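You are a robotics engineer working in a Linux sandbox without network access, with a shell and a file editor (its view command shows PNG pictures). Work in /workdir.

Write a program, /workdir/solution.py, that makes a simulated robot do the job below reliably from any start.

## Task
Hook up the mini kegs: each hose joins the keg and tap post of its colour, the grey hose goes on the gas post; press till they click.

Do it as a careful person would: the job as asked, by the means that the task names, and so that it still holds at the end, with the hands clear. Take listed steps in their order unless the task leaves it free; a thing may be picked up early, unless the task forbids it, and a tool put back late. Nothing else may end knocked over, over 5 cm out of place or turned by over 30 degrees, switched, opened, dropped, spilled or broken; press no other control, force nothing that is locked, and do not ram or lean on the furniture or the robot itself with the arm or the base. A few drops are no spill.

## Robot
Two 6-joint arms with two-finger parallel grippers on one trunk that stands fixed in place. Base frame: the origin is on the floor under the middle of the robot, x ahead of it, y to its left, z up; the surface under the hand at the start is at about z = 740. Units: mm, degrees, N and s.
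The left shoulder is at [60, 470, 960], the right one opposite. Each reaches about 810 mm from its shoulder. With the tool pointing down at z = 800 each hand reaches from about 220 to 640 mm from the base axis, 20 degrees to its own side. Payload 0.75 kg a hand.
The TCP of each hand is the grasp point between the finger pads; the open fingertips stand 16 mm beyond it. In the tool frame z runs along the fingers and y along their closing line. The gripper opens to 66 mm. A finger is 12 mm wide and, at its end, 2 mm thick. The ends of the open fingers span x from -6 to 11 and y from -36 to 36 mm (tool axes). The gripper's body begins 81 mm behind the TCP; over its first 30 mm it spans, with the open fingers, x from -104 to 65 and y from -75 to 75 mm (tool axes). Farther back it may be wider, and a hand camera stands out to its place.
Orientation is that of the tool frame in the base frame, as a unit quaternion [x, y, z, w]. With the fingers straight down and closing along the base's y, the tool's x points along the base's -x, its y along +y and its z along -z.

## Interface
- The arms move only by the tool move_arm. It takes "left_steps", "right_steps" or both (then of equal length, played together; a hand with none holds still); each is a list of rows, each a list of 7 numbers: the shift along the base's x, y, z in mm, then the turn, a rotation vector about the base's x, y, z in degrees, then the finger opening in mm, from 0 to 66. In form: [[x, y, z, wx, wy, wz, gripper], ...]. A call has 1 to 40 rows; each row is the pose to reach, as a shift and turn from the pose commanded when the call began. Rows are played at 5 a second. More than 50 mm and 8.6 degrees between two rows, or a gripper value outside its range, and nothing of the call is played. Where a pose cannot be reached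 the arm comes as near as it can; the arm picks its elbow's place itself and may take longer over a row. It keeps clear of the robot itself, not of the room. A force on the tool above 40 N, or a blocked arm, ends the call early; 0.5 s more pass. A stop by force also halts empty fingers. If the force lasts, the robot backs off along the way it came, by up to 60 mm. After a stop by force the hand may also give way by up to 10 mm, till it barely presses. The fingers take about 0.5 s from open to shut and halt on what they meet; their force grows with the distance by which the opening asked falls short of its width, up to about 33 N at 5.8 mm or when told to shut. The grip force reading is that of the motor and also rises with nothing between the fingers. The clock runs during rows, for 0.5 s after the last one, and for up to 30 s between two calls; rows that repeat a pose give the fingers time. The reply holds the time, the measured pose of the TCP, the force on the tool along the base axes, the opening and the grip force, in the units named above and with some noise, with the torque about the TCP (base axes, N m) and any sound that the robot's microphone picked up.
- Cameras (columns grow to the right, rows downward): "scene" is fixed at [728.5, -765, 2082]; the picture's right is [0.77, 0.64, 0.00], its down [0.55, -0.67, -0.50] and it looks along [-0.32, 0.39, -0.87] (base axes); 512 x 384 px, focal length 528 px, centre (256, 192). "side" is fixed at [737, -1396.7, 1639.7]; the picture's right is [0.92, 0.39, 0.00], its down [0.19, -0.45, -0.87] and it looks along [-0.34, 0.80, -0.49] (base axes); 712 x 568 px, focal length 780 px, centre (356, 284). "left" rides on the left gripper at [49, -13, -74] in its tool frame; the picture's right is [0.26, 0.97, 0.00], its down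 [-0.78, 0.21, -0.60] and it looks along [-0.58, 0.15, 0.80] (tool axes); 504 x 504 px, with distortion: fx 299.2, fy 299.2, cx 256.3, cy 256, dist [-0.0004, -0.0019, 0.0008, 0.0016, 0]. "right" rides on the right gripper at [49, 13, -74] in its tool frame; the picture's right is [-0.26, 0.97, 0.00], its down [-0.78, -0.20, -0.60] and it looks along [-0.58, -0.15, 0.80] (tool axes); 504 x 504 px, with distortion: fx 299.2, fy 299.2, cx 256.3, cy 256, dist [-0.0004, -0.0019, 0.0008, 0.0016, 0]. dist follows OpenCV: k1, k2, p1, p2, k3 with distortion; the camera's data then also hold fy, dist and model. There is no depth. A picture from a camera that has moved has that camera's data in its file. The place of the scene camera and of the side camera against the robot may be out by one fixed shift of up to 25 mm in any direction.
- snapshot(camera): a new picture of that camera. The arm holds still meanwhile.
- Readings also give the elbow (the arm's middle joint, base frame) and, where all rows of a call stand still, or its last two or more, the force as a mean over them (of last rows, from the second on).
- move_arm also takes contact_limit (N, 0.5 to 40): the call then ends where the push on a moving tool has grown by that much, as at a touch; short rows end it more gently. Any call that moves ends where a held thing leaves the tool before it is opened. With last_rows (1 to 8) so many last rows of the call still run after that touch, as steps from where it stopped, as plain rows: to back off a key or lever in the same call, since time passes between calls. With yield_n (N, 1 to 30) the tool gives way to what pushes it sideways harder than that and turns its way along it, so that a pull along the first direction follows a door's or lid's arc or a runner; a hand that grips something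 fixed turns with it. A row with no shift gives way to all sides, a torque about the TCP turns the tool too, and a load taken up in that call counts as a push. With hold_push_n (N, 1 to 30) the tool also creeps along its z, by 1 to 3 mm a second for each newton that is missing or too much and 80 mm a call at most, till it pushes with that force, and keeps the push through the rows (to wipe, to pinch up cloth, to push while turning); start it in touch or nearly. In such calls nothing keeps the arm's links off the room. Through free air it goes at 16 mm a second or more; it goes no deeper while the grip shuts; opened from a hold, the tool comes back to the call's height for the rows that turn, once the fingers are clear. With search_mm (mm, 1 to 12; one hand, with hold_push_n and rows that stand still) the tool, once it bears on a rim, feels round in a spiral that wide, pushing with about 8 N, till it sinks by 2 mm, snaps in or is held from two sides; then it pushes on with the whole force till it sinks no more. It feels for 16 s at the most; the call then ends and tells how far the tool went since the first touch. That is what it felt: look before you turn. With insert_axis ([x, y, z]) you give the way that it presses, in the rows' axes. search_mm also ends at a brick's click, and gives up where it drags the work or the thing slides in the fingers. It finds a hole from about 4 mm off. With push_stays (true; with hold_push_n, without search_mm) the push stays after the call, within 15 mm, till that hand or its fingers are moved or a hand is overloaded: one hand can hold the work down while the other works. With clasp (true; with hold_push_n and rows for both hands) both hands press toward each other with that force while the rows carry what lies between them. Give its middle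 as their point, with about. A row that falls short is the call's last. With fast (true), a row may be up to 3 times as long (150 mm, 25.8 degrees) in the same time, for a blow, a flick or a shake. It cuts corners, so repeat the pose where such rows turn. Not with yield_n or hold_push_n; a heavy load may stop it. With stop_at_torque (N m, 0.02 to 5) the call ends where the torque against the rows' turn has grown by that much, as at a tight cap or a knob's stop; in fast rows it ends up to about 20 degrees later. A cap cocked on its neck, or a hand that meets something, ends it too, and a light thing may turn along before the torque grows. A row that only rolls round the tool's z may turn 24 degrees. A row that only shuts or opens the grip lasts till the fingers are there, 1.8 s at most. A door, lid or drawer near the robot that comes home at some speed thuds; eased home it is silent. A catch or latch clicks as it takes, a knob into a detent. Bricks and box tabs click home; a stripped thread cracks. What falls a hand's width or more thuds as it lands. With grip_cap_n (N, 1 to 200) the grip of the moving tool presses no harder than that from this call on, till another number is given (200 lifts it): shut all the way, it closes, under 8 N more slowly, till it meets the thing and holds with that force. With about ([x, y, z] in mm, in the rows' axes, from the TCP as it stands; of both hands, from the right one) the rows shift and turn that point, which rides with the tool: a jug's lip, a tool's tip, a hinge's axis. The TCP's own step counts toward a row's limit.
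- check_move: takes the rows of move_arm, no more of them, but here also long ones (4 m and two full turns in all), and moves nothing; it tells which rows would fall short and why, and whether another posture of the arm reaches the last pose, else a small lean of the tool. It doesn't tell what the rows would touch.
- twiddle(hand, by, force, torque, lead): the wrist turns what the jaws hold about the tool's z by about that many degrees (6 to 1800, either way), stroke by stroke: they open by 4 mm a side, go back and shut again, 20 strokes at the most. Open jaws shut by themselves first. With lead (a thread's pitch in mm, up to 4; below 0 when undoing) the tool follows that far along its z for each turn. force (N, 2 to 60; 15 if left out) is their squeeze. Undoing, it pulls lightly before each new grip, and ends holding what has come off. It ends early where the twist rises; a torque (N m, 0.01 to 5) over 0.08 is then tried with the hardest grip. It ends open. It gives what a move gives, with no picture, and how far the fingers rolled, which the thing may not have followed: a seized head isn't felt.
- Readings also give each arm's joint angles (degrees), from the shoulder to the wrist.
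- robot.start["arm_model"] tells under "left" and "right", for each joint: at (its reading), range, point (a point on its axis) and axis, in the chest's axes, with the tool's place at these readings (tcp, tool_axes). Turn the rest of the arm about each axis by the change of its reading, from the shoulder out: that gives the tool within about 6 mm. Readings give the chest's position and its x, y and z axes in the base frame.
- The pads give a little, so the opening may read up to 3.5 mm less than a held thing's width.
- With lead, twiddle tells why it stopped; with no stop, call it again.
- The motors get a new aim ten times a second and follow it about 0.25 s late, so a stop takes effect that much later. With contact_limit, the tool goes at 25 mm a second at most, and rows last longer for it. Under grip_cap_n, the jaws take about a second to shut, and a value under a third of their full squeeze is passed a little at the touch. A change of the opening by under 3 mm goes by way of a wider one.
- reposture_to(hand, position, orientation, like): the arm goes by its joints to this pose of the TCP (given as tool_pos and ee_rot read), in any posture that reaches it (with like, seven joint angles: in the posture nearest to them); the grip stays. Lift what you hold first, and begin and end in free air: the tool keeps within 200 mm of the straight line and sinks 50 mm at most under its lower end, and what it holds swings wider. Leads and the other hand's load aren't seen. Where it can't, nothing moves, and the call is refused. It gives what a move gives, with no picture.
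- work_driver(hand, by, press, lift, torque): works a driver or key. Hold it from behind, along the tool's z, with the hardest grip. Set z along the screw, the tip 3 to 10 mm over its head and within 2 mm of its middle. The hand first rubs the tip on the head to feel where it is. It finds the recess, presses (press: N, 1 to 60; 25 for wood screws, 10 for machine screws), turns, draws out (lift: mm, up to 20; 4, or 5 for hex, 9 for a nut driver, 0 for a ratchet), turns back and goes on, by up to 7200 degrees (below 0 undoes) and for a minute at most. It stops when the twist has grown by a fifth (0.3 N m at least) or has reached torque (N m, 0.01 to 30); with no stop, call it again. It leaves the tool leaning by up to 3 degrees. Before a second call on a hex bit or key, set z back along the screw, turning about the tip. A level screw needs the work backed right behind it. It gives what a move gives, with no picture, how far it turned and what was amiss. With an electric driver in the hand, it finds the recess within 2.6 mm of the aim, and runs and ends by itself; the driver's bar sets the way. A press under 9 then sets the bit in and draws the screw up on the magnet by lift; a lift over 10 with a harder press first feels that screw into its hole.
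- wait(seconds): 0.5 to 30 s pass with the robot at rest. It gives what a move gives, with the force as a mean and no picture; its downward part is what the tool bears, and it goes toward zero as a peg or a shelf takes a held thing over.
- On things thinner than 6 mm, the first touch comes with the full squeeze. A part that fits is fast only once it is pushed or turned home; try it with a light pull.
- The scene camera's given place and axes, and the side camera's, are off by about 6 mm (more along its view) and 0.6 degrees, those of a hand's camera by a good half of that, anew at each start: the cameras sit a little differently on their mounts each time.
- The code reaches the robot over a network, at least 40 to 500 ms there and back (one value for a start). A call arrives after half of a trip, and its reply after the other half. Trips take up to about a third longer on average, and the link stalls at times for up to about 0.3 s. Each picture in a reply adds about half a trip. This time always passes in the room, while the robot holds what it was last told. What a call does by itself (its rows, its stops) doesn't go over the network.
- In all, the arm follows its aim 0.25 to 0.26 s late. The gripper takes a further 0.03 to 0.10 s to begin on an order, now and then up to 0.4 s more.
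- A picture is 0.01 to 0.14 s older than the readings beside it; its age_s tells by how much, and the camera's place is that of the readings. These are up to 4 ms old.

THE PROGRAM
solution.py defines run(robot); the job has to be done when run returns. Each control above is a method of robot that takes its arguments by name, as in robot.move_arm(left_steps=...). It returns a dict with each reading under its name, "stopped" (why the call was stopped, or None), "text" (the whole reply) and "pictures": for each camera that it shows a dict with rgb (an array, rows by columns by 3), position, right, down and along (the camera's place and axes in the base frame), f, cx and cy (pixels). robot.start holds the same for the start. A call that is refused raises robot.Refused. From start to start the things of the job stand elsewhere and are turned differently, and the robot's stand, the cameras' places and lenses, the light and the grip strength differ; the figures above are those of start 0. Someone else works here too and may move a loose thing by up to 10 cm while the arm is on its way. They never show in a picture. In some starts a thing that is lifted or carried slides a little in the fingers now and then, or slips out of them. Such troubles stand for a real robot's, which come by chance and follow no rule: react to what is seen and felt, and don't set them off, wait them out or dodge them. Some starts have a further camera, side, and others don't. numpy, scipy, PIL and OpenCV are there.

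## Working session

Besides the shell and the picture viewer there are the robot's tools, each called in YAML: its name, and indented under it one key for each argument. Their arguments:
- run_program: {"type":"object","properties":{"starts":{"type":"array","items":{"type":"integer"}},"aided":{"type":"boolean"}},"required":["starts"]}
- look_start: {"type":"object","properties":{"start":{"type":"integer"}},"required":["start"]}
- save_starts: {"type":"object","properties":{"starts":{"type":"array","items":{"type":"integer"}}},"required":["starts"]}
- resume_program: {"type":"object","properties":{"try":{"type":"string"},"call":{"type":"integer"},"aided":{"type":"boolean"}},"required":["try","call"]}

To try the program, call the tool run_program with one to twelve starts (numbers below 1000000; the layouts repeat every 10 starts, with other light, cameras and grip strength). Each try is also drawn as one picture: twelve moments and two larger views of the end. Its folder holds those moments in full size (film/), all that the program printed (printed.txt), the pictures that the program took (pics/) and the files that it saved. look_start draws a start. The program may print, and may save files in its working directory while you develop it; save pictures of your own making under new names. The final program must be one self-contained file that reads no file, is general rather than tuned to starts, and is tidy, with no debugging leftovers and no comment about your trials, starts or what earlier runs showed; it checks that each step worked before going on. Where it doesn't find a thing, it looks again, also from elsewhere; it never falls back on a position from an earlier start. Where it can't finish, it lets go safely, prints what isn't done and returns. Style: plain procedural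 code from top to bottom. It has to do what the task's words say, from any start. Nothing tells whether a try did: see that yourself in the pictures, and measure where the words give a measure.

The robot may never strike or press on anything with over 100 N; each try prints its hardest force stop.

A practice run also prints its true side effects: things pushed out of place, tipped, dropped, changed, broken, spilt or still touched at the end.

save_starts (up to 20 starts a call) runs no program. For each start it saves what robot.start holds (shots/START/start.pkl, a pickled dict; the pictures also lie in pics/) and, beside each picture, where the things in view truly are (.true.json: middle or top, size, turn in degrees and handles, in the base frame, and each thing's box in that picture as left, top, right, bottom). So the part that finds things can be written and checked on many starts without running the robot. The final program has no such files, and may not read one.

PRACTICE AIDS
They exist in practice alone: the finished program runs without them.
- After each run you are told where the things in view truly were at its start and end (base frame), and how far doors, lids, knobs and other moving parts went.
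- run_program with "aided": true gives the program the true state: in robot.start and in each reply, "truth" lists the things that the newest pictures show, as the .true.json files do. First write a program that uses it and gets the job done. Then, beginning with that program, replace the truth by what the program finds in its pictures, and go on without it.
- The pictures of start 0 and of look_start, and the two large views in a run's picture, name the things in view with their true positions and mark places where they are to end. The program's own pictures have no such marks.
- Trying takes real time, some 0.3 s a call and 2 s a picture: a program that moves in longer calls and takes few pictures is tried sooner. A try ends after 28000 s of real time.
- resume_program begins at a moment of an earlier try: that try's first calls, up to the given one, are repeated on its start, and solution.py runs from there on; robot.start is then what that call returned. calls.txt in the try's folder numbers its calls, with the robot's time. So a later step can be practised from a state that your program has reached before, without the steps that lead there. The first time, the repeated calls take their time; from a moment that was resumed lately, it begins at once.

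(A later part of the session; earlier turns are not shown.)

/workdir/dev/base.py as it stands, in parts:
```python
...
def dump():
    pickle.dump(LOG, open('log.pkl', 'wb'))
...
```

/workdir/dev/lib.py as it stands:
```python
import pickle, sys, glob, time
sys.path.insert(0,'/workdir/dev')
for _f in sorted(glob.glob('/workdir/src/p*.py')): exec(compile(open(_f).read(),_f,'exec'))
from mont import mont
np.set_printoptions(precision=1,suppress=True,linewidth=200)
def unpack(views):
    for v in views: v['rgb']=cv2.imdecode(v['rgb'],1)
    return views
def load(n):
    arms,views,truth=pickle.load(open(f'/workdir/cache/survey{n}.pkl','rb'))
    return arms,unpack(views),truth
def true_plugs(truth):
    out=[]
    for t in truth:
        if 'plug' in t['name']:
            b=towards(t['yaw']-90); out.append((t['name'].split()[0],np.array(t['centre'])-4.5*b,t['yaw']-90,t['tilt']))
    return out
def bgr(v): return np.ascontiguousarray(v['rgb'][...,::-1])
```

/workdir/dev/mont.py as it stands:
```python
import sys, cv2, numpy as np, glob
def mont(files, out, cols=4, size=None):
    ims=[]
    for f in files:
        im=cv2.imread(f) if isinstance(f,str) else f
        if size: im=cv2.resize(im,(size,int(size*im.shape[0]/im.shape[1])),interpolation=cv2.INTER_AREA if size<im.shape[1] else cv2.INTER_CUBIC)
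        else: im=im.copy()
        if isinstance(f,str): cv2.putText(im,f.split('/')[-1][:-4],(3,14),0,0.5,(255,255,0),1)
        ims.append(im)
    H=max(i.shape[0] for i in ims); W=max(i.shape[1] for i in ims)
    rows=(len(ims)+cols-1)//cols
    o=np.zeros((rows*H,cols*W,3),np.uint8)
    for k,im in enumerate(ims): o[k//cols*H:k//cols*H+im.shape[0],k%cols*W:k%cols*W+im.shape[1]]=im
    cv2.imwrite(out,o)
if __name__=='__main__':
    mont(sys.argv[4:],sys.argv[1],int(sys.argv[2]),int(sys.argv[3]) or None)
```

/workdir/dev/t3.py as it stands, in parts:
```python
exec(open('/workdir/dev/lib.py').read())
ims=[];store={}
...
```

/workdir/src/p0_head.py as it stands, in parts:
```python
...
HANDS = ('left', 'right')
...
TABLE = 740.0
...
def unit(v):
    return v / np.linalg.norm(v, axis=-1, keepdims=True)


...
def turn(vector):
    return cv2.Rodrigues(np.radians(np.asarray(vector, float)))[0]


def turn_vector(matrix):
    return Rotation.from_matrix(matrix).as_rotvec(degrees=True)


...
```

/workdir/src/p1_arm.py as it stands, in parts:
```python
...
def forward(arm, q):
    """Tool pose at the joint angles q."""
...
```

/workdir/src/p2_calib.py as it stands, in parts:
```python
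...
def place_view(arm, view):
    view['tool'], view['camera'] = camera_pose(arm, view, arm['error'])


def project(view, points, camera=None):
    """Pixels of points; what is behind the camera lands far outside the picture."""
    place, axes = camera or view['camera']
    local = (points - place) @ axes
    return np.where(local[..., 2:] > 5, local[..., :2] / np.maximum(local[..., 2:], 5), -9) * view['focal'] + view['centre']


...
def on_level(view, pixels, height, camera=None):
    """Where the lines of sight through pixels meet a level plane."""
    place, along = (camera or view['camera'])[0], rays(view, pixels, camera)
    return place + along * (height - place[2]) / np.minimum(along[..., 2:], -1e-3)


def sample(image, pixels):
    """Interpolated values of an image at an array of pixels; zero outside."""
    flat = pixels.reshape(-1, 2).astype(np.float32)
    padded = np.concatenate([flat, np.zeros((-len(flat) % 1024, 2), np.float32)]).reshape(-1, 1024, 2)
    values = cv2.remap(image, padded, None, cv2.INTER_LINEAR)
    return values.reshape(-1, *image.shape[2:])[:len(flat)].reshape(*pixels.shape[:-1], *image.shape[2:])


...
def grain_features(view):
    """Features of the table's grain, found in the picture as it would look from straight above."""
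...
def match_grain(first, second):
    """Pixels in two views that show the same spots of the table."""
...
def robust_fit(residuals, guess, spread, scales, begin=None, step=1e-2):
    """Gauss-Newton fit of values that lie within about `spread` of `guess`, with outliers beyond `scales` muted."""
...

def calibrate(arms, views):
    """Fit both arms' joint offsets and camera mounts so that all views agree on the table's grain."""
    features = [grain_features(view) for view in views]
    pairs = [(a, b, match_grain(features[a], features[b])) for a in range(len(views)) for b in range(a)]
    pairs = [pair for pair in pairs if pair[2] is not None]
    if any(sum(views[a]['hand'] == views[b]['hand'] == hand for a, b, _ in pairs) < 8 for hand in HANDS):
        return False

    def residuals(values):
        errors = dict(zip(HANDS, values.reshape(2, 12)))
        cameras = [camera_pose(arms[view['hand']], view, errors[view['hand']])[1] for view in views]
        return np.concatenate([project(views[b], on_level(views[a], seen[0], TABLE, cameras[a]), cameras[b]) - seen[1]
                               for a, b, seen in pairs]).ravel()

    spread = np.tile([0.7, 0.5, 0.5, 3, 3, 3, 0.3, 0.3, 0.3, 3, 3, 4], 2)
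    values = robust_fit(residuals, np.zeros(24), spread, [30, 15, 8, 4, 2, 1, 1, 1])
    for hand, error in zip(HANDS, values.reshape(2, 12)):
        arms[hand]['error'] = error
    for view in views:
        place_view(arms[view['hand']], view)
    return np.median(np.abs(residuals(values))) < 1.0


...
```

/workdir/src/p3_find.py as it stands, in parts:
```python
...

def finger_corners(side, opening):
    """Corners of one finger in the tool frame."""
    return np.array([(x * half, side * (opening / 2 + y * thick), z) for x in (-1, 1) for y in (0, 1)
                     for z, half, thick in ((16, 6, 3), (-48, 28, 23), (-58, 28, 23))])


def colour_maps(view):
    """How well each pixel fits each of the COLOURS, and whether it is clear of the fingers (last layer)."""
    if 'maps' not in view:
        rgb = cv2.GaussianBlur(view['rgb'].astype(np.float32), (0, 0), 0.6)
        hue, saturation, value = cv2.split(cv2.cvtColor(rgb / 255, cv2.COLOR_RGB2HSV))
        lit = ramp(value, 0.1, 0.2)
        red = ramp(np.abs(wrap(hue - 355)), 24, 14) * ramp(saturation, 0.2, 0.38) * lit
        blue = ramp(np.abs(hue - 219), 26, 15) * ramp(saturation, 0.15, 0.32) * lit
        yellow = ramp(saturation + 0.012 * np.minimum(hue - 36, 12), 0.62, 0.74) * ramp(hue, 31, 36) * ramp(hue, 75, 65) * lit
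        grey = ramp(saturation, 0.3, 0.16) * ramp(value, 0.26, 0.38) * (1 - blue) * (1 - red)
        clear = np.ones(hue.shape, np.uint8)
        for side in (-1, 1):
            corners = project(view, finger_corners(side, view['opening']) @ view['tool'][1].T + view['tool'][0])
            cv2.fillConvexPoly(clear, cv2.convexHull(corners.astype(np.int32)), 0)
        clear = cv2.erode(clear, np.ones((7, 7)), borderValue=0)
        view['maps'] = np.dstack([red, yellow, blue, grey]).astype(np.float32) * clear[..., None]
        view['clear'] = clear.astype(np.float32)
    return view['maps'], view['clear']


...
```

View /workdir/v/a.png

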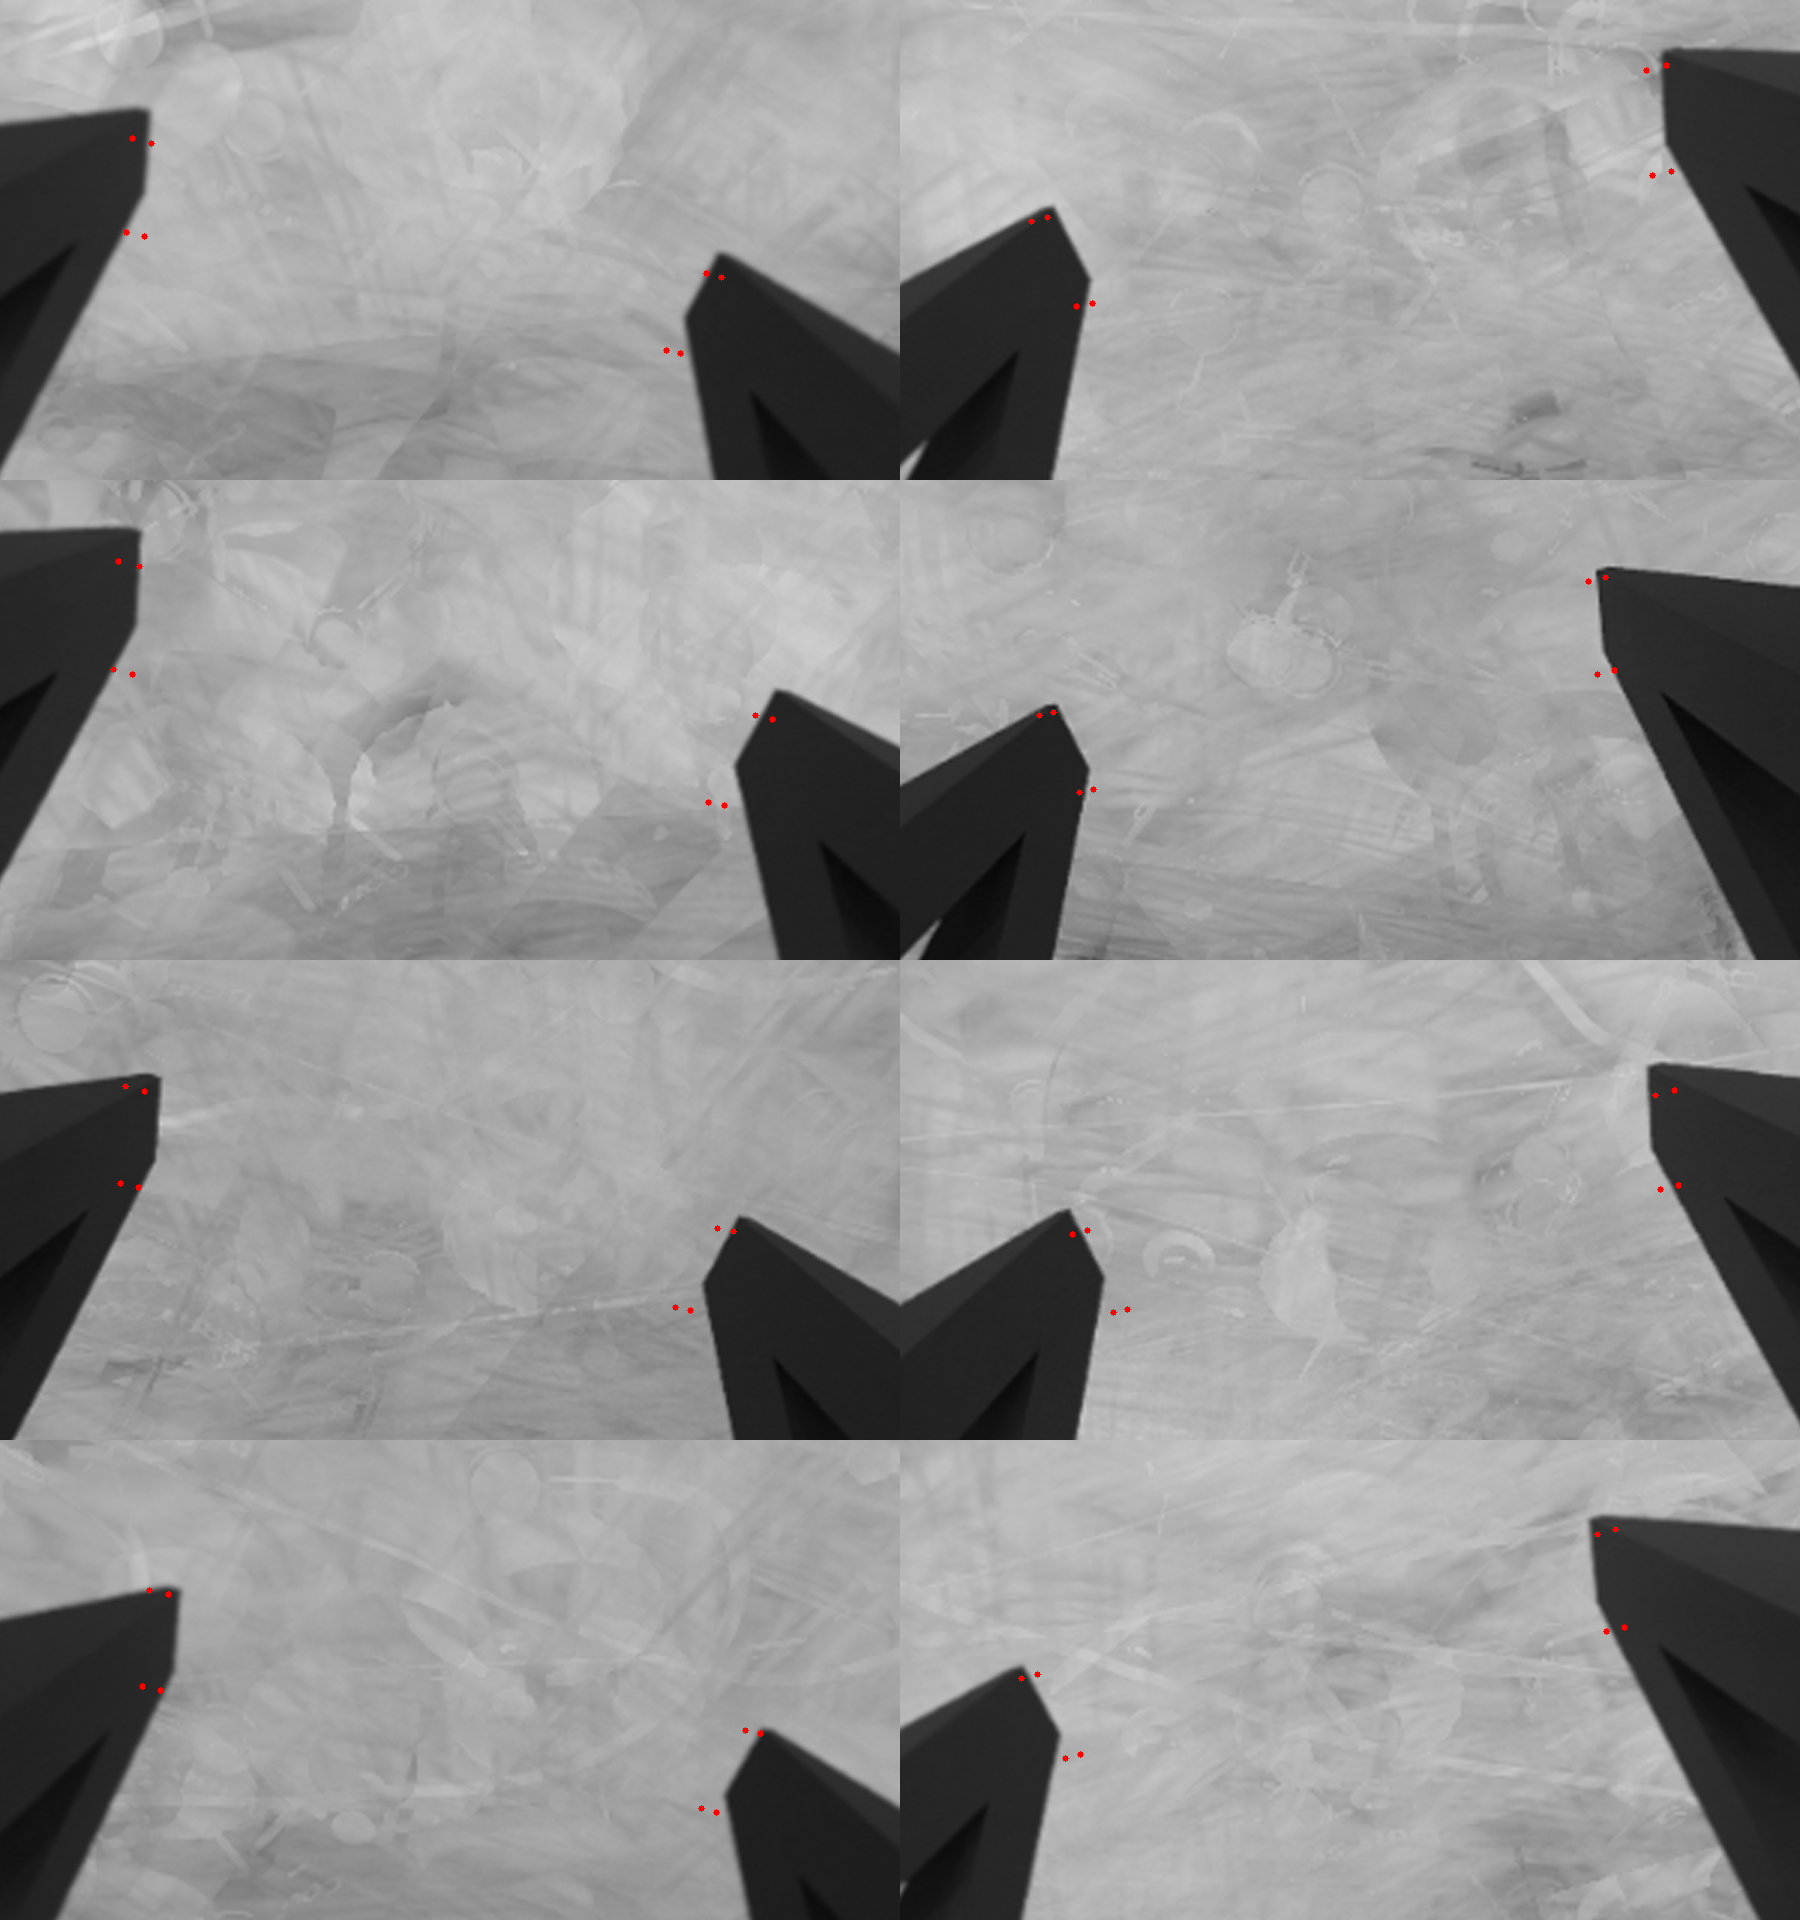

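```bash
cd /workdir; cat > dev/t4.py <<'E'
exec(open('/workdir/dev/lib.py').read())
from scipy.optimize import least_squares
def lines(m,o):
    xa,xb,g,zt,t0,kx,ky,kf=m
    out=[]
    for s in (-1,1):
        y=s*(o/2+g)
        out+=[((xb,y+s*t0,zt),(xb+kx*30,y+s*(t0+ky*30),zt-30)),((xa,y,zt),(xb,y,zt)),((xa,y,zt),(xa-kf*30,y,zt-30))]
    return np.array(out,float)
def cam(arm,err): return (arm['mount'][0]+err[3:],turn(err[:3])@arm['mount'][1])
def edges(img,v,c,L,reach):
    P=project(v,L,c); out=[]
    for k,(a,b) in enumerate(P):
        pts=a+np.linspace(.25,.75 if k%3==1 else .95,8)[:,None]*(b-a); n=unit((b-a)[::-1]*[1,-1])
        st=np.arange(-reach,reach+.1,.5)
        prof=sample(img,pts[:,None]+n*st[:,None])
        d=np.abs(prof[:,4:]-prof[:,:-4]); w=np.maximum(d-0.6*d.max(1,keepdims=True),0)
        out.append(pts+n*((w*st[2:-2]).sum(1)/w.sum(1))[:,None])
    return np.array(out)
def res(v,c,L,E):
    P=project(v,L,c); n=unit((P[:,1]-P[:,0])[:,::-1]*[1,-1])
    return ((E-P[:,:1])*n[:,None]).sum(-1).ravel()
D=[]
for n in range(10):
    arms,views,truth=load(n)
    for h in HANDS:
        vs=[v for v in views if v['hand']==h]
        img=np.percentile(np.array([v['rgb'].max(2) for v in vs]),70,axis=0).astype(np.float32)
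        D.append((arms[h],{k:vs[0][k] for k in ('focal','centre')},img,np.mean([v['opening'] for v in vs])))
m=np.array([-2.5,7.5,0,16,2,.3,.3,.3]); X=np.concatenate([m]+[d[0]['error'][6:] for d in D]); X0=X.copy()
for reach in (22,12,6,4):
    E=[edges(d[2],d[1],cam(d[0],X[8+6*i:14+6*i]),lines(X[:8],d[3]),reach) for i,d in enumerate(D)]
    def f(X):
        r=[res(d[1],cam(d[0],X[8+6*i:14+6*i]),lines(X[:8],d[3]),E[i]) for i,d in enumerate(D)]
        return np.concatenate(r+[(X-X0)[8:]/np.tile([.3,.3,.3,1.5,1.5,1.5],20)])
    X=least_squares(f,X,loss='soft_l1').x
    print(np.round(X[:8],3).tolist(),np.median(np.abs(f(X)[:960])),np.percentile(np.abs(f(X)[:960]),95))
np.set_printoptions(precision=2)
print(np.c_[X[8:].reshape(-1,6),(X-X0)[8:].reshape(-1,6)])
E
python3 dev/t4.py
```

```text
[-8.562, 4.537, 4.568, 28.566, -4.247, 0.24, 0.308, 0.164] 0.1259232954078371 0.4773386173583031
[-6.053, 6.449, 2.981, 23.991, -4.209, 0.222, 0.377, 0.168] 0.12950321615516447 0.5458480962716143
[-6.463, 5.977, 3.249, 24.759, -3.551, 0.234, 0.328, 0.168] 0.13065984481989024 0.5213537544535385
[-6.381, 6.008, 3.197, 24.61, -3.43, 0.234, 0.327, 0.168] 0.12638388080222285 0.5008829579818233
[[  0.87   0.02  -0.42   2.07   0.86  -1.55   0.91   0.03  -0.45  -1.52   0.39   0.14]
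 [ -0.42  -0.18   0.3   -2.47  -3.65   0.6   -0.59  -0.01   0.37   0.81  -1.31   0.09]
 [  0.57  -0.4   -0.05  -6.98  -0.34   6.13   0.99  -0.17  -0.03  -1.48   0.38   1.03]
 [ -0.49  -0.11   0.21   4.55   2.09 -10.14  -0.73   0.01   0.28   1.32  -0.8   -0.91]
 [  0.72   0.22  -0.28   1.19   0.04  -0.2    0.87   0.03  -0.24   0.03  -0.02   0.98]
 [ -0.57  -0.07   0.04   0.04  -0.48  -0.49  -0.78  -0.03   0.28   0.82   0.04   0.08]
 [  0.88  -0.08  -0.07  -6.24   0.69   7.38   0.88  -0.14  -0.02  -1.37  -0.25   1.6 ]
 [ -0.21  -0.08   0.28   0.6   -1.01  -2.68  -0.69  -0.02   0.32   0.46  -1.31  -0.49]
 [  0.63  -0.05  -0.02  -1.22  -0.98  -0.74   0.75  -0.03   0.02   0.76  -0.83  -0.91]
 [ -0.43   0.03   0.45   2.54  -4.18  -1.79  -0.55   0.06   0.38   1.36   0.33  -0.3 ]
 [  1.03   0.02   0.03   3.23  -1.26   0.34   0.87   0.07  -0.03  -0.08  -1.24  -0.09]
 [ -0.98  -0.19   0.25   3.11  -1.94  -1.05  -0.69   0.07   0.22  -1.31   0.59  -0.27]
 [  1.31  -0.04   0.05  -3.77  -5.68   1.58   1.29  -0.07  -0.    -1.17   0.62   0.8 ]
 [ -0.75  -0.01   0.31   2.32  -1.19  -3.14  -0.74   0.04   0.3    0.77  -0.19  -0.05]
 [  0.31  -0.28  -0.27   2.39   0.09  -4.01   0.62   0.01  -0.27  -0.74   0.92  -0.02]
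 [ -0.17  -0.61   0.3    1.25  -2.12  -0.99  -0.67   0.     0.23  -0.39  -0.77  -0.51]
 [  1.36  -0.1   -0.2    5.35  -4.17   3.43   1.33   0.13  -0.16   0.92  -0.63   0.12]
 [ -1.59   0.03   0.27  -0.77   2.53  -3.83  -1.18  -0.05   0.28   0.42   0.1    0.04]
 [  1.18   0.12  -0.16   3.5   -0.85  -1.85   0.86   0.02  -0.12  -1.06  -0.21  -0.07]
 [ -0.88   0.33   0.44   3.92  -0.94  -4.52  -0.73   0.03   0.38   0.63  -0.52  -0.7 ]]
```

```bash
cd /workdir; python3 - <<'E'
s=open('dev/t4.py').read()
s=s.replace("""    xa,xb,g,zt,t0,kx,ky,kf=m
    out=[]
    for s in (-1,1):
""","""    out=[]
    for s in (-1,1):
        xa,xb,g,zt,t0,kx,ky,kf=m[:8] if s<0 else m[8:]
""").replace("m=np.array([-2.5,7.5,0,16,2,.3,.3,.3])","m=np.array([-2.5,7.5,0,16,1,.3,.3,.3]*2)").replace("X[8+6*i:14+6*i]","X[16+6*i:22+6*i]").replace("X[:8]","X[:16]").replace("[8:]/","[16:]/").replace("X[8:]","X[16:]").replace("(X-X0)[8:]","(X-X0)[16:]")
s=s.replace("np.tile([.3,.3,.3,1.5,1.5,1.5],20)]","np.tile([.3,.3,.3,1.5,1.5,1.5],20),(X-X0)[:16]/np.tile([9,9,SG,SZ,ST,1,1,1],2)]").replace("D=[]","D=[];SG,SZ,ST=map(float,sys.argv[1:4])").replace("print(np.c_","print(np.mean((X-X0)[16:].reshape(-1,2,6),0),np.std((X-X0)[16:].reshape(-1,2,6),0))#")
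open('dev/t4.py','w').write(s)
E
python3 dev/t4.py 9 9 9; python3 dev/t4.py .01 .01 .3
```

```text
[-8.009, 5.016, 3.609, 27.508, -4.367, 0.234, 0.327, 0.16, -6.46, 6.06, 3.817, 24.836, -3.73, 0.249, 0.278, 0.169] 0.12065153083955472 0.4756711396121189
[-6.169, 6.341, 2.382, 24.176, -4.107, 0.218, 0.388, 0.162, -4.812, 7.278, 2.856, 21.809, -3.614, 0.237, 0.323, 0.174] 0.13121761730970682 0.5336454340284463
[-6.437, 5.989, 2.538, 24.688, -3.46, 0.23, 0.341, 0.161, -5.055, 7.019, 3.026, 22.243, -3.306, 0.242, 0.302, 0.174] 0.1291479946365066 0.510714430198474
[-6.41, 5.99, 2.519, 24.627, -3.357, 0.23, 0.34, 0.161, -5.019, 7.035, 3.002, 22.178, -3.259, 0.242, 0.3, 0.174] 0.13573444155351178 0.5188324578839636
[[ 0.76 -0.03 -0.21 -0.35  0.31 -0.04]
 [-0.91  0.02  0.21  0.32 -0.32  0.01]] [[0.2  0.09 0.13 0.87 0.64 0.68]
 [0.16 0.04 0.06 0.78 0.67 0.3 ]]
[-1.72, 8.531, 0.0, 16.0, 0.433, 0.273, 0.203, 0.166, -1.471, 8.72, 0.0, 16.0, 0.511, 0.291, 0.147, 0.162] 0.1675057647153817 0.5883030858694402
[-1.639, 8.577, 0.0, 16.0, 0.428, 0.272, 0.206, 0.169, -1.393, 8.732, 0.0, 16.0, 0.542, 0.291, 0.147, 0.166] 0.16154501936032656 0.5859743408296049
[-1.639, 8.578, 0.0, 16.0, 0.423, 0.272, 0.207, 0.169, -1.394, 8.733, 0.0, 16.0, 0.539, 0.291, 0.146, 0.166] 0.16587385164146884 0.5938854605582569
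[-1.637, 8.578, 0.0, 16.0, 0.426, 0.272, 0.206, 0.169, -1.395, 8.732, 0.0, 16.0, 0.54, 0.291, 0.147, 0.166] 0.16631054734319756 0.5938304405965811
[[ 1.1  -0.03 -0.12 -0.5   1.44  0.38]
 [-0.75  0.03  0.12  0.41 -1.6   0.01]] [[0.21 0.17 0.11 0.8  0.79 0.59]
 [0.15 0.07 0.05 0.85 0.79 0.29]]
```

```bash
cd /workdir; python3 - <<'E'
s=open('dev/t4.py').read()
a=s.index('def lines'); b=s.index('def cam')
s=s[:a]+'''def lines(m,o):
    out=[]
    for s in (-1,1):
        xa,xb,g,zt,t0,kx,ky,kf=m[:8]; ki=m[8]
        y=s*(o/2+g)
        out+=[((xb,y+s*t0,zt),(xb+kx*30,y+s*(t0+ky*30),zt-30)),((xa,y,zt),(xb,y,zt)),((xa,y,zt),(xa-kf*30,y+s*ki*30,zt-30))]
    return np.array(out,float)
'''+s[b:]
s=s.replace("[-2.5,7.5,0,16,1,.3,.3,.3]*2","[-2.5,7.5,0,16,1,.3,.3,.3]+[0]*8")
open('dev/t4.py','w').write(s)
E
python3 dev/t4.py 9 9 9; python3 dev/t4.py 1 .01 1;  python3 dev/t4.py .01 .01 1
```

```text
[-1.041, 8.552, -0.372, 14.407, 2.455, 0.204, 0.427, 0.354, 0.097, -0.0, -0.0, 0.0, 0.0, 0.0, 0.0, -0.0] 0.06925022306090778 0.20056567369501208
[-1.042, 8.558, -0.373, 14.395, 2.439, 0.203, 0.43, 0.355, 0.097, -0.0, -0.0, -0.0, 0.0, -0.0, -0.0, 0.0] 0.06673508182843868 0.20337517713276584
[-1.039, 8.556, -0.373, 14.396, 2.45, 0.203, 0.429, 0.355, 0.097, -0.0, -0.0, -0.0, 0.0, -0.0, -0.0, 0.0] 0.06637519917561763 0.1969677895397582
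[-1.038, 8.556, -0.374, 14.392, 2.453, 0.203, 0.429, 0.355, 0.097, 0.0, -0.0, 0.0, 0.0, 0.0, -0.0, -0.0] 0.06633843918913307 0.20242915236490525
[[-0.01  0.    0.06 -0.56 -0.22  0.27]
 [-0.02 -0.    0.12  0.48 -0.38 -0.26]] [[0.06 0.03 0.13 0.9  0.71 0.57]
 [0.04 0.02 0.07 0.78 0.73 0.31]]
[-1.892, 8.08, 0.187, 16.0, 1.794, 0.199, 0.444, 0.348, 0.094, 0.0, -0.0, 0.0, 0.0, -0.0, -0.0, 0.0] 0.06926119341670445 0.20495212502690846
[-1.894, 8.077, 0.191, 16.0, 1.759, 0.199, 0.444, 0.349, 0.094, -0.0, -0.0, -0.0, 0.0, -0.0, 0.0, -0.0] 0.06527339527695752 0.20091137328228656
[-1.894, 8.079, 0.191, 16.0, 1.755, 0.199, 0.445, 0.349, 0.094, 0.0, 0.0, 0.0, -0.0, 0.0, -0.0, -0.0] 0.06482873303492598 0.1957341951044868
[-1.894, 8.074, 0.191, 16.0, 1.766, 0.199, 0.444, 0.349, 0.094, -0.0, -0.0, -0.0, 0.0, 0.0, -0.0, 0.0] 0.06552480159199159 0.1955235874194086
[[ 0.02 -0.    0.04 -0.56 -0.44  0.34]
 [-0.04  0.    0.13  0.47 -0.21 -0.25]] [[0.06 0.02 0.12 0.92 0.72 0.58]
 [0.04 0.02 0.06 0.76 0.72 0.29]]
[-1.583, 8.332, 0.001, 16.0, 1.772, 0.199, 0.443, 0.348, 0.093, -0.0, -0.0, -0.0, 0.0, 0.0, 0.0, -0.0] 0.06928111317989294 0.20435489356832573
[-1.579, 8.336, 0.001, 16.0, 1.727, 0.199, 0.444, 0.349, 0.093, -0.0, 0.0, 0.0, -0.0, -0.0, -0.0, -0.0] 0.0652088424870545 0.19307562798261543
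[-1.58, 8.331, 0.001, 16.0, 1.743, 0.199, 0.443, 0.349, 0.094, -0.0, 0.0, 0.0, -0.0, -0.0, -0.0, -0.0] 0.06470233245969848 0.2005205148108508
[-1.58, 8.333, 0.001, 16.0, 1.736, 0.199, 0.444, 0.349, 0.094, -0.0, -0.0, -0.0, 0.0, 0.0, 0.0, -0.0] 0.0643292745783891 0.1975863590499155
[[ 0.02  0.01  0.04 -0.56 -0.36  0.83]
 [-0.05  0.02  0.13  0.47 -0.28  0.26]] [[0.06 0.03 0.12 0.91 0.72 0.58]
 [0.04 0.02 0.06 0.76 0.72 0.3 ]]
```

```bash
cd /workdir; python3 - <<'E'
s=open('src/p2_calib.py').read()
s=s.replace('''def calibrate(arms, views):
    """Fit both arms' joint offsets and camera mounts so that all views agree on the table's grain."""
''','''def finger_corners(side, opening, length):
    """Corners of a finger's end in the tool frame: [tip, back][far inner, near inner, near outer, far outer]."""
    corners = np.array([[(-1.7 - 0.349 * back, 0.1 + 0.094 * back, 16 - back), (8.2 + 0.199 * back, 0.1 + 0.094 * back, 16 - back),
                         (8.2 + 0.199 * back, 1.85 + 0.444 * back, 16 - back), (-1.7 - 0.349 * back, 1.85 + 0.444 * back, 16 - back)]
                        for back in (0, length)])
    return (corners + [0, opening / 2, 0]) * [1, side, 1]


def finger_lines(arm, view, error):
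    """The six straight edges of the fingers' outline in the picture: a point, the run and the normal of each."""
    corners = np.array([finger_corners(side, view['opening'], 30) for side in (-1, 1)])
    ends = project(view, corners[:, [[0, 1], [0, 0], [0, 1]], [[2, 2], [0, 1], [0, 0]]].reshape(6, 2, 3),
                   (arm['mount'][0] + error[9:], turn(error[6:9]) @ arm['mount'][1]))
    run = ends[:, 1:] - ends[:, :1]
    return ends[:, :1], run, unit(run[..., ::-1] * [1, -1])


def fit_mount(arm, views):
    """Errors of the camera's mount, from the dark fingers that stand at the same place in all views."""
    picture = np.percentile([view['rgb'].max(2) for view in views], 70, axis=0).astype(np.float32)
    error, spread = np.zeros(12), np.array([1] * 6 + [0.4] * 3 + [5] * 3)
    for reach in (30, 20, 8, 4):
        first, run, normal = finger_lines(arm, views[0], error)
        points, steps = first + run * np.linspace(0.3, 0.8, 8)[:, None], np.arange(-reach, reach + 0.1, 0.5)
        profile = sample(picture, points[:, :, None] + normal[:, :, None] * steps[:, None])
        slope = np.abs(profile[..., 4:] - profile[..., :-4])
        weight = np.maximum(slope - 0.6 * slope.max(-1, keepdims=True), 1e-6)
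        edges = points + normal * (weight @ steps[2:-2] / weight.sum(-1))[..., None]

        def residuals(trial):
            first, _, normal = finger_lines(arm, views[0], trial)
            return 3 * np.sum((edges - first) * normal, -1).ravel()

        error = robust_fit(residuals, np.zeros(12), spread, [3 * reach, reach, reach / 2], error)
    return error if np.median(np.abs(residuals(error))) < 1.5 else None


def calibrate(arms, views):
    """Fit both arms' joint offsets and camera mounts so that all views agree on the table's grain."""
''')
s=s.replace('''    spread = np.tile([0.7, 0.5, 0.5, 3, 3, 3, 0.3, 0.3, 0.3, 3, 3, 4], 2)
    values = robust_fit(residuals, np.zeros(24), spread, [30, 15, 8, 4, 2, 1, 1, 1])
''','''    mounts = [fit_mount(arms[hand], [view for view in views if view['hand'] == hand]) for hand in HANDS]
    if any(mount is None for mount in mounts):
        return False
    spread = np.tile([0.7, 0.5, 0.5, 3, 3, 3, 0.02, 0.02, 0.02, 0.05, 0.05, 0.05], 2)
    values = robust_fit(residuals, np.concatenate(mounts), spread, [30, 15, 8, 4, 2, 1, 1, 1])
''')
open('src/p2_calib.py','w').write(s)
s=open('src/p3_find.py').read()
a=s.index('def finger_corners'); b=s.index('def colour_maps')
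s=s[:a]+s[b:]
s=s.replace("finger_corners(side, view['opening']) @","finger_corners(side, view['opening'], 70).reshape(8, 3) @")
open('src/p3_find.py','w').write(s)
E
cat > dev/t5.py <<'E'
exec(open('/workdir/dev/lib.py').read())
np.set_printoptions(precision=2)
for n in map(int,sys.argv[1:]):
    arms,views,truth=load(n)
    old={h:arms[h]['error'].copy() for h in HANDS}
    t=time.time(); ok=calibrate(arms,views)
    print(n,ok,round(time.time()-t,1))
    for h in HANDS: print('   ',arms[h]['error']-old[h])
    for v in views: v['rgb']=cv2.imencode('.png',v['rgb'])[1]
    if ok: pickle.dump((arms,views,truth),open(f'/workdir/cache/survey{n}.pkl','wb'))
E
(python3 dev/t5.py 0 1 2 3 4 > /tmp/a.txt &  python3 dev/t5.py 5 6 7 8 9 > /tmp/b.txt; wait); cat /tmp/a.txt /tmp/b.txt; python3 dev/t1.py | grep -v FALSE | awk '/start/{printf "\n%s",$0;next}{printf " |%s",substr($0,index($0,"["),index($0,"]")-index($0,"[")+1)}'
```

```text
0 True 19.6
    [ 0.11 -0.14  0.07 -0.   -0.01 -0.29  0.04  0.22 -0.32 -1.56 -0.05  0.35]
    [ 0.03  0.11 -0.11 -0.03  0.11 -0.25 -0.12 -0.07  0.22  0.7  -1.08 -0.03]
1 True 14.1
    [-0.33 -0.17  0.05  0.01 -0.    0.06  0.02  0.18  0.02 -1.36 -0.01  0.48]
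    [-0.25  0.11 -0.12  0.    0.07 -0.05 -0.08 -0.15 -0.02  1.17 -0.73  0.08]
2 True 14.2
    [ 0.06 -0.05 -0.09  0.02  0.16 -0.12 -0.02 -0.03 -0.16  0.11 -0.39  1.2 ]
    [-0.    0.1  -0.06  0.04  0.09 -0.24  0.04 -0.16  0.21  0.92  0.46  0.35]
3 True 12.8
    [ 0.01 -0.21  0.14  0.04 -0.06  0.13 -0.08  0.1   0.06 -1.05 -0.66  1.03]
    [ 0.01  0.12 -0.16 -0.04  0.09 -0.11 -0.18 -0.02  0.04  0.28 -1.4  -0.34]
4 True 16.5
    [-0.01  0.15 -0.01  0.03 -0.06  0.18 -0.11 -0.07  0.2   0.41 -0.71 -0.73]
    [-0.01  0.12 -0.04  0.02  0.   -0.41  0.08 -0.2   0.39  1.21  0.85  0.01]
5 True 19.8
    [-0.14 -0.24  0.23  0.01 -0.14  0.14 -0.23  0.06  0.08 -0.31 -1.57  0.19]
    [-0.03 -0.33  0.24 -0.07 -0.19 -0.12  0.15  0.25  0.24 -1.66  1.24 -0.23]
6 True 15.0
    [ 4.31 -1.86  0.99 -0.14 -0.8   0.14  0.03  0.21  0.16 -1.1   0.13  1.15]
    [ 1.15  0.08 -0.05  0.01  0.08 -0.19  0.03 -0.11  0.21  0.74  0.29  0.38]
7 True 14.3
    [ 3.47 -0.38  0.17 -0.03 -0.11  0.05  0.11  0.21  0.06 -1.06  0.86  0.18]
    [ 2.16 -0.11 -0.02 -0.    0.02  0.01 -0.17  0.18 -0.07 -0.75 -1.1  -0.63]
8 True 14.7
    [-0.07  0.01 -0.05  0.03  0.05 -0.04 -0.15 -0.11 -0.03  0.82 -1.15  0.58]
    [-0.02 -0.03  0.01  0.01  0.   -0.3   0.12 -0.1   0.32  0.51  1.15  0.75]
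9 True 14.4
    [ 0.04 -0.07  0.04  0.01 -0.04  0.07 -0.12  0.06  0.02 -0.78 -0.78  0.54]
    [-0.05  0.1  -0.07  0.01  0.03 -0.27 -0.05 -0.13  0.23  0.77 -0.23 -0.01]

start 0 2.4 |[-3.7 -2.2 -0.9] |[ 2.2 -0.9 -0.5] |[-4.6 -1.1 -0.2] |[ 1.2 -1.5  1. ] |[-4.5 -1.9 -0.7] |[ 0.6 -2.2  1. ] |[-7.1  1.1 -3.1]
start 1 2.4 |[-7.8  1.2  0.3] |[-8.9  1.3  0.6] |[-8.2  1.6  0.5] |[-6.1  1.5  0.5] |[-8.4  1.8 -0.1] |[-6.3  1.6  0.5] |[-5.6  1.3 -0.6]
start 2 2.6 |[-5.1  0.3 -0.9] |[-4.6  1.   1. ] |[-4.1 -0.6  0.6] |[-5.   1.2  0.2] |[-3.4  0.1  0.4] |[-4.   0.6 -0.3] |[-4.3  0.3  0.7]
start 3 2.6 |[-1.4 -4.9 -0.3] |[ 3.9 -4.4  0.1] |[ 2.4 -4.4  0.5] |[-4.9 -2.3  0.3] |[ 2.4 -4.4 -1.5] |[-3.2 -4.5  0.3] |[-3.7 -5.1  0.4]
start 4 2.3 |[2.8 0.9 0.9] |[ 3.8  0.1 -0.9] |[1.9 0.7 1.5] |[ 2.2  0.1 -0.7] |[2.7 0.7 0.3] |[ 2.8 -0.3 -1. ] |[3.3 0.5 0.6]
start 5 2.7 |[-0.9 -0.1 -0.1] |[-2.7  0.7 -0.3] |[-1.1  0.2  1.8] |[-3.2  1.6  0.4] |[-2.  -0.1  1.3] |[-3.   0.1 -0.7] |[-4.3  0.3  0.2]
start 6 2.7 |[-3.6 14.1 -0.9] |[ 0.2 11.9  0.4] |[ 0.2 14.4 -0.9] |[-0.2 10.5  0.4]
start 7 2.7 |[-12.1   5.6   0.1] |[-12.8   7.6   1.5] |[-9.7  5.4 -0.3]
start 8 2.8 |[6.8 2.3 0. ] |[ 7.7  2.7 -0.6] |[7.  1.9 0.5] |[7.8 2.7 0.2] |[ 7.9  3.7 -0.6] |[ 7.3  2.8 -1. ] |[8.1 3.7 1.5]
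start 9 2.5 |[-2.6 -1.  -0.4] |[-2.2 -0.3  0.6] |[-2.6 -0.3  1.2] |[-3.3 -0.9  0.4] |[-2.  -1.3 -0.1] |[-2.9 -1.9  0.4] |[-4.8 -2.3  1.5]
```

```bash
cd /workdir; cat > dev/t6.py <<'E'
exec(open('/workdir/dev/lib.py').read())
np.set_printoptions(precision=2)
arms,_,_=pickle.load(open('cache/survey5.pkl','rb'))
def jac(arm,q):
    p,R=forward(arm,q); J=[]
    for e in np.eye(6):
        p1,R1=forward(arm,q+1e-3*e); J.append(np.r_[(p1-p)/1000/np.radians(1e-3),turn_vector(R1@R.T)/1e-3])
    return np.array(J).T
X=[];Y=[]
for h,q,qc,qr,F,T in pickle.load(open(sys.argv[1],'rb')):
    X.append(qc-qr); Y.append(-jac(arms[h],qr).T@np.r_[F,T])
X=np.array(X);Y=np.array(Y)
for j in range(6):
    k=np.polyfit(X[:,j],Y[:,j],1); print(j,k,'res',np.std(Y[:,j]-np.polyval(k,X[:,j])),'range',X[:,j].min(),X[:,j].max())
print(np.c_[X,Y][:14])
E
python3 dev/t6.py runs/010_start5/data.pkl
```

```text
0 [ 0.72 -0.42] res 0.3595111288682457 range -0.31894356770001053 0.9145906386859508
1 [3.88 1.54] res 2.9452545668093264 range -1.6558279606610995 3.748918443979612
2 [4.87 0.73] res 1.7198469682043667 range -1.176970854131099 1.6004116294420783
3 [ 0.03 -0.08] res 0.14516917504527918 range -3.135534807509476 10.552263970116272
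4 [0.01 0.58] res 1.3917509000765864 range -2.7062194922664915 1.0210730042203835
5 [-0.01  0.  ] res 0.0588900027027604 range -9.660901012503984 2.57493376750233
[[ 0.7  -0.28  0.85 -1.82 -2.71  1.96  0.15 -0.22  2.18 -0.11  1.08  0.05]
 [ 0.53  2.13 -0.18 10.55 -1.1  -9.66  0.05  0.53  0.62  0.01 -0.16  0.07]
 [ 0.87  1.85 -1.06  6.94  0.43 -5.87 -0.21  0.7  -0.85  0.14  0.16  0.06]
 [ 0.91  0.99 -0.51  8.26  0.36 -7.54 -0.1  -0.3  -0.98  0.07  0.05 -0.04]
 [ 0.8  -0.04 -0.41  1.03 -1.84 -1.36 -0.18 -1.92 -1.16  0.1   0.05 -0.01]
 [ 0.45  0.38 -1.02 -1.84  0.1   1.7   0.57 -0.66 -2.75  0.   -1.57 -0.02]
 [ 0.22 -0.01 -0.26 -1.27 -0.82  1.34 -0.3  -1.06 -3.29  0.14 -2.05  0.12]
 [ 0.22 -0.12  0.75 -1.32 -1.39  1.08 -0.55  1.56  0.93 -0.09  0.07  0.06]
 [ 0.01  0.21 -0.81 -1.41 -0.28  1.26 -1.1  -1.41 -3.61 -0.08 -2.15  0.08]
 [ 0.43  0.64  0.21 -1.83 -0.56  1.71 -0.48  3.37  2.7  -0.14  0.81  0.01]
 [-0.32  0.8   0.61 -1.82 -0.88  1.42 -0.6   5.56  3.49 -0.23  0.78 -0.01]
 [ 0.07 -1.22 -0.48 -1.7  -0.69  1.63 -0.38 -3.03 -2.49 -0.14 -0.81 -0.05]
 [ 0.19 -1.48  0.97 -1.72 -1.21  1.54  0.09  0.92  3.64  0.01  2.28  0.08]
 [ 0.14 -0.44  0.89 -2.01 -0.95  1.65 -0.72  3.22  4.28 -0.24  1.93  0.03]]
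```

```bash
cd /workdir; cat > dev/t7.py <<'E'
exec(open('/workdir/dev/lib.py').read())
np.set_printoptions(precision=2)
for n in map(int,sys.argv[1:]):
    arms,views,truth=load(n)
    print(n,[arms[h]['error'][:6] for h in HANDS])
    got=[dict(v) for v in views]
    for h in HANDS: arms[h]['error']=np.zeros(12)
    for v in views: place_view(arms[v['hand']],v)
    f=[grain_features(v) for v in views]
    cnt=0
    for a in range(20):
        for b in range(a):
            m=match_grain(f[a],f[b])
            if m is None: continue
            r=np.median(np.linalg.norm(project(got[b],on_level(got[a],m[0],TABLE))-m[1],axis=1)); cnt+=1
            if views[a]['hand']!=views[b]['hand'] or r>2: print('  ',a,b,len(m[0]),'%.1f'%r,np.mean(on_level(got[a],m[0],TABLE),0)[:2],np.median(on_level(got[a],m[0],TABLE)-on_level(got[b],m[1],TABLE),0)[:2])
    print(cnt)
E
python3 dev/t7.py 6 7 5
```

```text
6 [array([ 3.29, -1.67,  1.  , -0.26,  0.89, -0.08]), array([ 1.41,  0.47, -0.86,  1.88, -0.9 , -0.26])]
   1 0 21 175.6 [ 356.31 -301.24] [-87.66 -76.77]
   5 0 20 66.6 [ 437.49 -309.71] [  5.3  -70.51]
   7 5 16 386.4 [641.88 -66.4 ] [194.23 136.38]
   8 2 19 111.1 [553.94 444.62] [119.52 110.77]
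   10 2 14 115.1 [616.67 471.74] [157.77 118.03]
   10 8 28 2.1 [586.33 450.55] [1.15 1.63]
   11 0 25 27.6 [456.07  85.1 ] [ 7.05 36.6 ]
   11 2 14 37.4 [476.39  54.21] [ 7.76 39.91]
   11 5 17 349.6 [613.07 -73.82] [158.4  127.83]
   11 10 18 62.4 [577.04 -75.02] [ -9.1  -61.82]
   12 2 22 112.4 [474.24 465.64] [ 46.14 133.12]
   13 0 37 29.1 [385.75  64.61] [ 9.91 29.77]
   13 2 30 29.1 [328.7  132.08] [ 7.67 26.62]
   13 5 14 375.1 [377.72 -81.89] [-104.86  120.01]
   13 10 15 1725.8 [320.04  22.86] [-294.92   13.36]
   15 0 35 49.7 [386.09 -62.6 ] [26.55 35.45]
   15 2 21 40.9 [292.06  22.35] [20.29 23.42]
   15 10 16 1326.2 [401.08 -76.99] [-297.35  -68.87]
   18 11 21 56.3 [509.42 -73.19] [-15.19 -49.36]
   19 11 23 1015.3 [ 382.95 -425.15] [-323.86 -143.87]
   19 13 23 139.8 [ 465.22 -438.03] [  17.89 -139.06]
   19 15 27 168.8 [ 543.25 -510.93] [-136.77 -138.04]
74
7 [array([ 4.71, -0.18,  0.01, -1.45, -1.47,  1.51]), array([ 1.82, -0.46,  0.83, -1.56,  1.14,  1.69])]
   1 0 42 255.6 [ 385.63 -392.01] [-311.36  -50.11]
   3 0 27 33.9 [ 656.27 -382.76] [-24.23 -37.53]
   5 0 47 238.2 [ 370.56 -398.14] [-289.44  -51.95]
   6 2 31 107.1 [654.46 493.71] [-72.13 121.84]
   9 0 37 175.5 [ 507.05 -401.63] [-236.24  -55.99]
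   11 0 27 30.1 [407.76  53.08] [ 7.37 37.6 ]
   11 2 25 34.8 [400.85  46.11] [ 7.37 37.03]
   12 11 18 111.7 [525.26 290.97] [119.89 110.54]
   13 0 39 35.3 [386.62 -55.7 ] [17.6 33.1]
   13 2 26 33.7 [377.99  67.36] [ 7.51 34.76]
   14 11 28 35.6 [408.4   33.61] [ -6.22 -39.01]
   15 0 48 43.4 [ 387.49 -106.79] [23.07 34.54]
   15 2 16 34.8 [280.   -16.59] [12.82 22.19]
   17 0 39 420.7 [ 294.49 -397.97] [-406.48  -51.52]
   19 0 14 251.0 [ 363.82 -377.2 ] [-294.68  -62.91]
77
5 [array([-0.62,  0.25, -0.27,  2.18,  0.6 , -0.74]), array([-1.88, -0.34,  0.55,  5.01,  0.06, -3.44])]
   1 0 18 1.9 [ 408.18 -157.32] [-0.7  -1.38]
   6 0 18 102.3 [432.49 412.51] [ 29.6  123.43]
   7 0 19 0.4 [407.13 -13.99] [-0.03 -0.23]
   8 0 15 101.0 [463.74 446.07] [ 21.39 130.06]
   9 0 15 1.3 [ 413.29 -179.7 ] [-0.82 -0.28]
   11 0 31 1.1 [405.95  40.62] [0.65 0.96]
   11 2 25 1.8 [395.49  59.07] [1.2  1.01]
   11 10 23 135.2 [575.68 -73.3 ] [ -57.49 -113.57]
   12 0 16 99.2 [373.59 375.11] [ 10.93 108.18]
   13 0 43 1.3 [358.22 -54.22] [-0.03  0.35]
   13 2 50 2.1 [340.9  65.4] [1.24 1.4 ]
   13 3 16 2625.8 [344.45 148.82] [-351.71  136.27]
   13 4 20 2.8 [321.61 101.62] [1.79 1.37]
   13 10 33 1035.9 [375.15 -63.66] [-324.21 -111.32]
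   14 7 18 0.8 [399.66   4.33] [0.22 1.16]
   14 11 15 1.1 [426.28  40.3 ] [-0.29  0.22]
   14 13 31 113.6 [621.75 334.2 ] [171.24 100.11]
   15 0 40 1.4 [ 353.36 -100.8 ] [-0.51  0.93]
   15 2 49 2.1 [316.02   0.87] [0.49 1.88]
   15 4 15 143.2 [298.47 -23.06] [ 16.03 -95.34]
   15 10 31 795.5 [451.85 -91.22] [-272.35 -113.99]
   15 14 15 0.6 [408.72  -6.9 ] [ 0.18 -0.1 ]
   16 13 41 98.5 [452.46 330.52] [10.55 96.17]
   17 0 33 1.5 [ 328.15 -141.21] [-0.97  0.31]
   19 3 45 109.9 [ 496.29 -617.7 ] [-50.09 -44.55]
82
```

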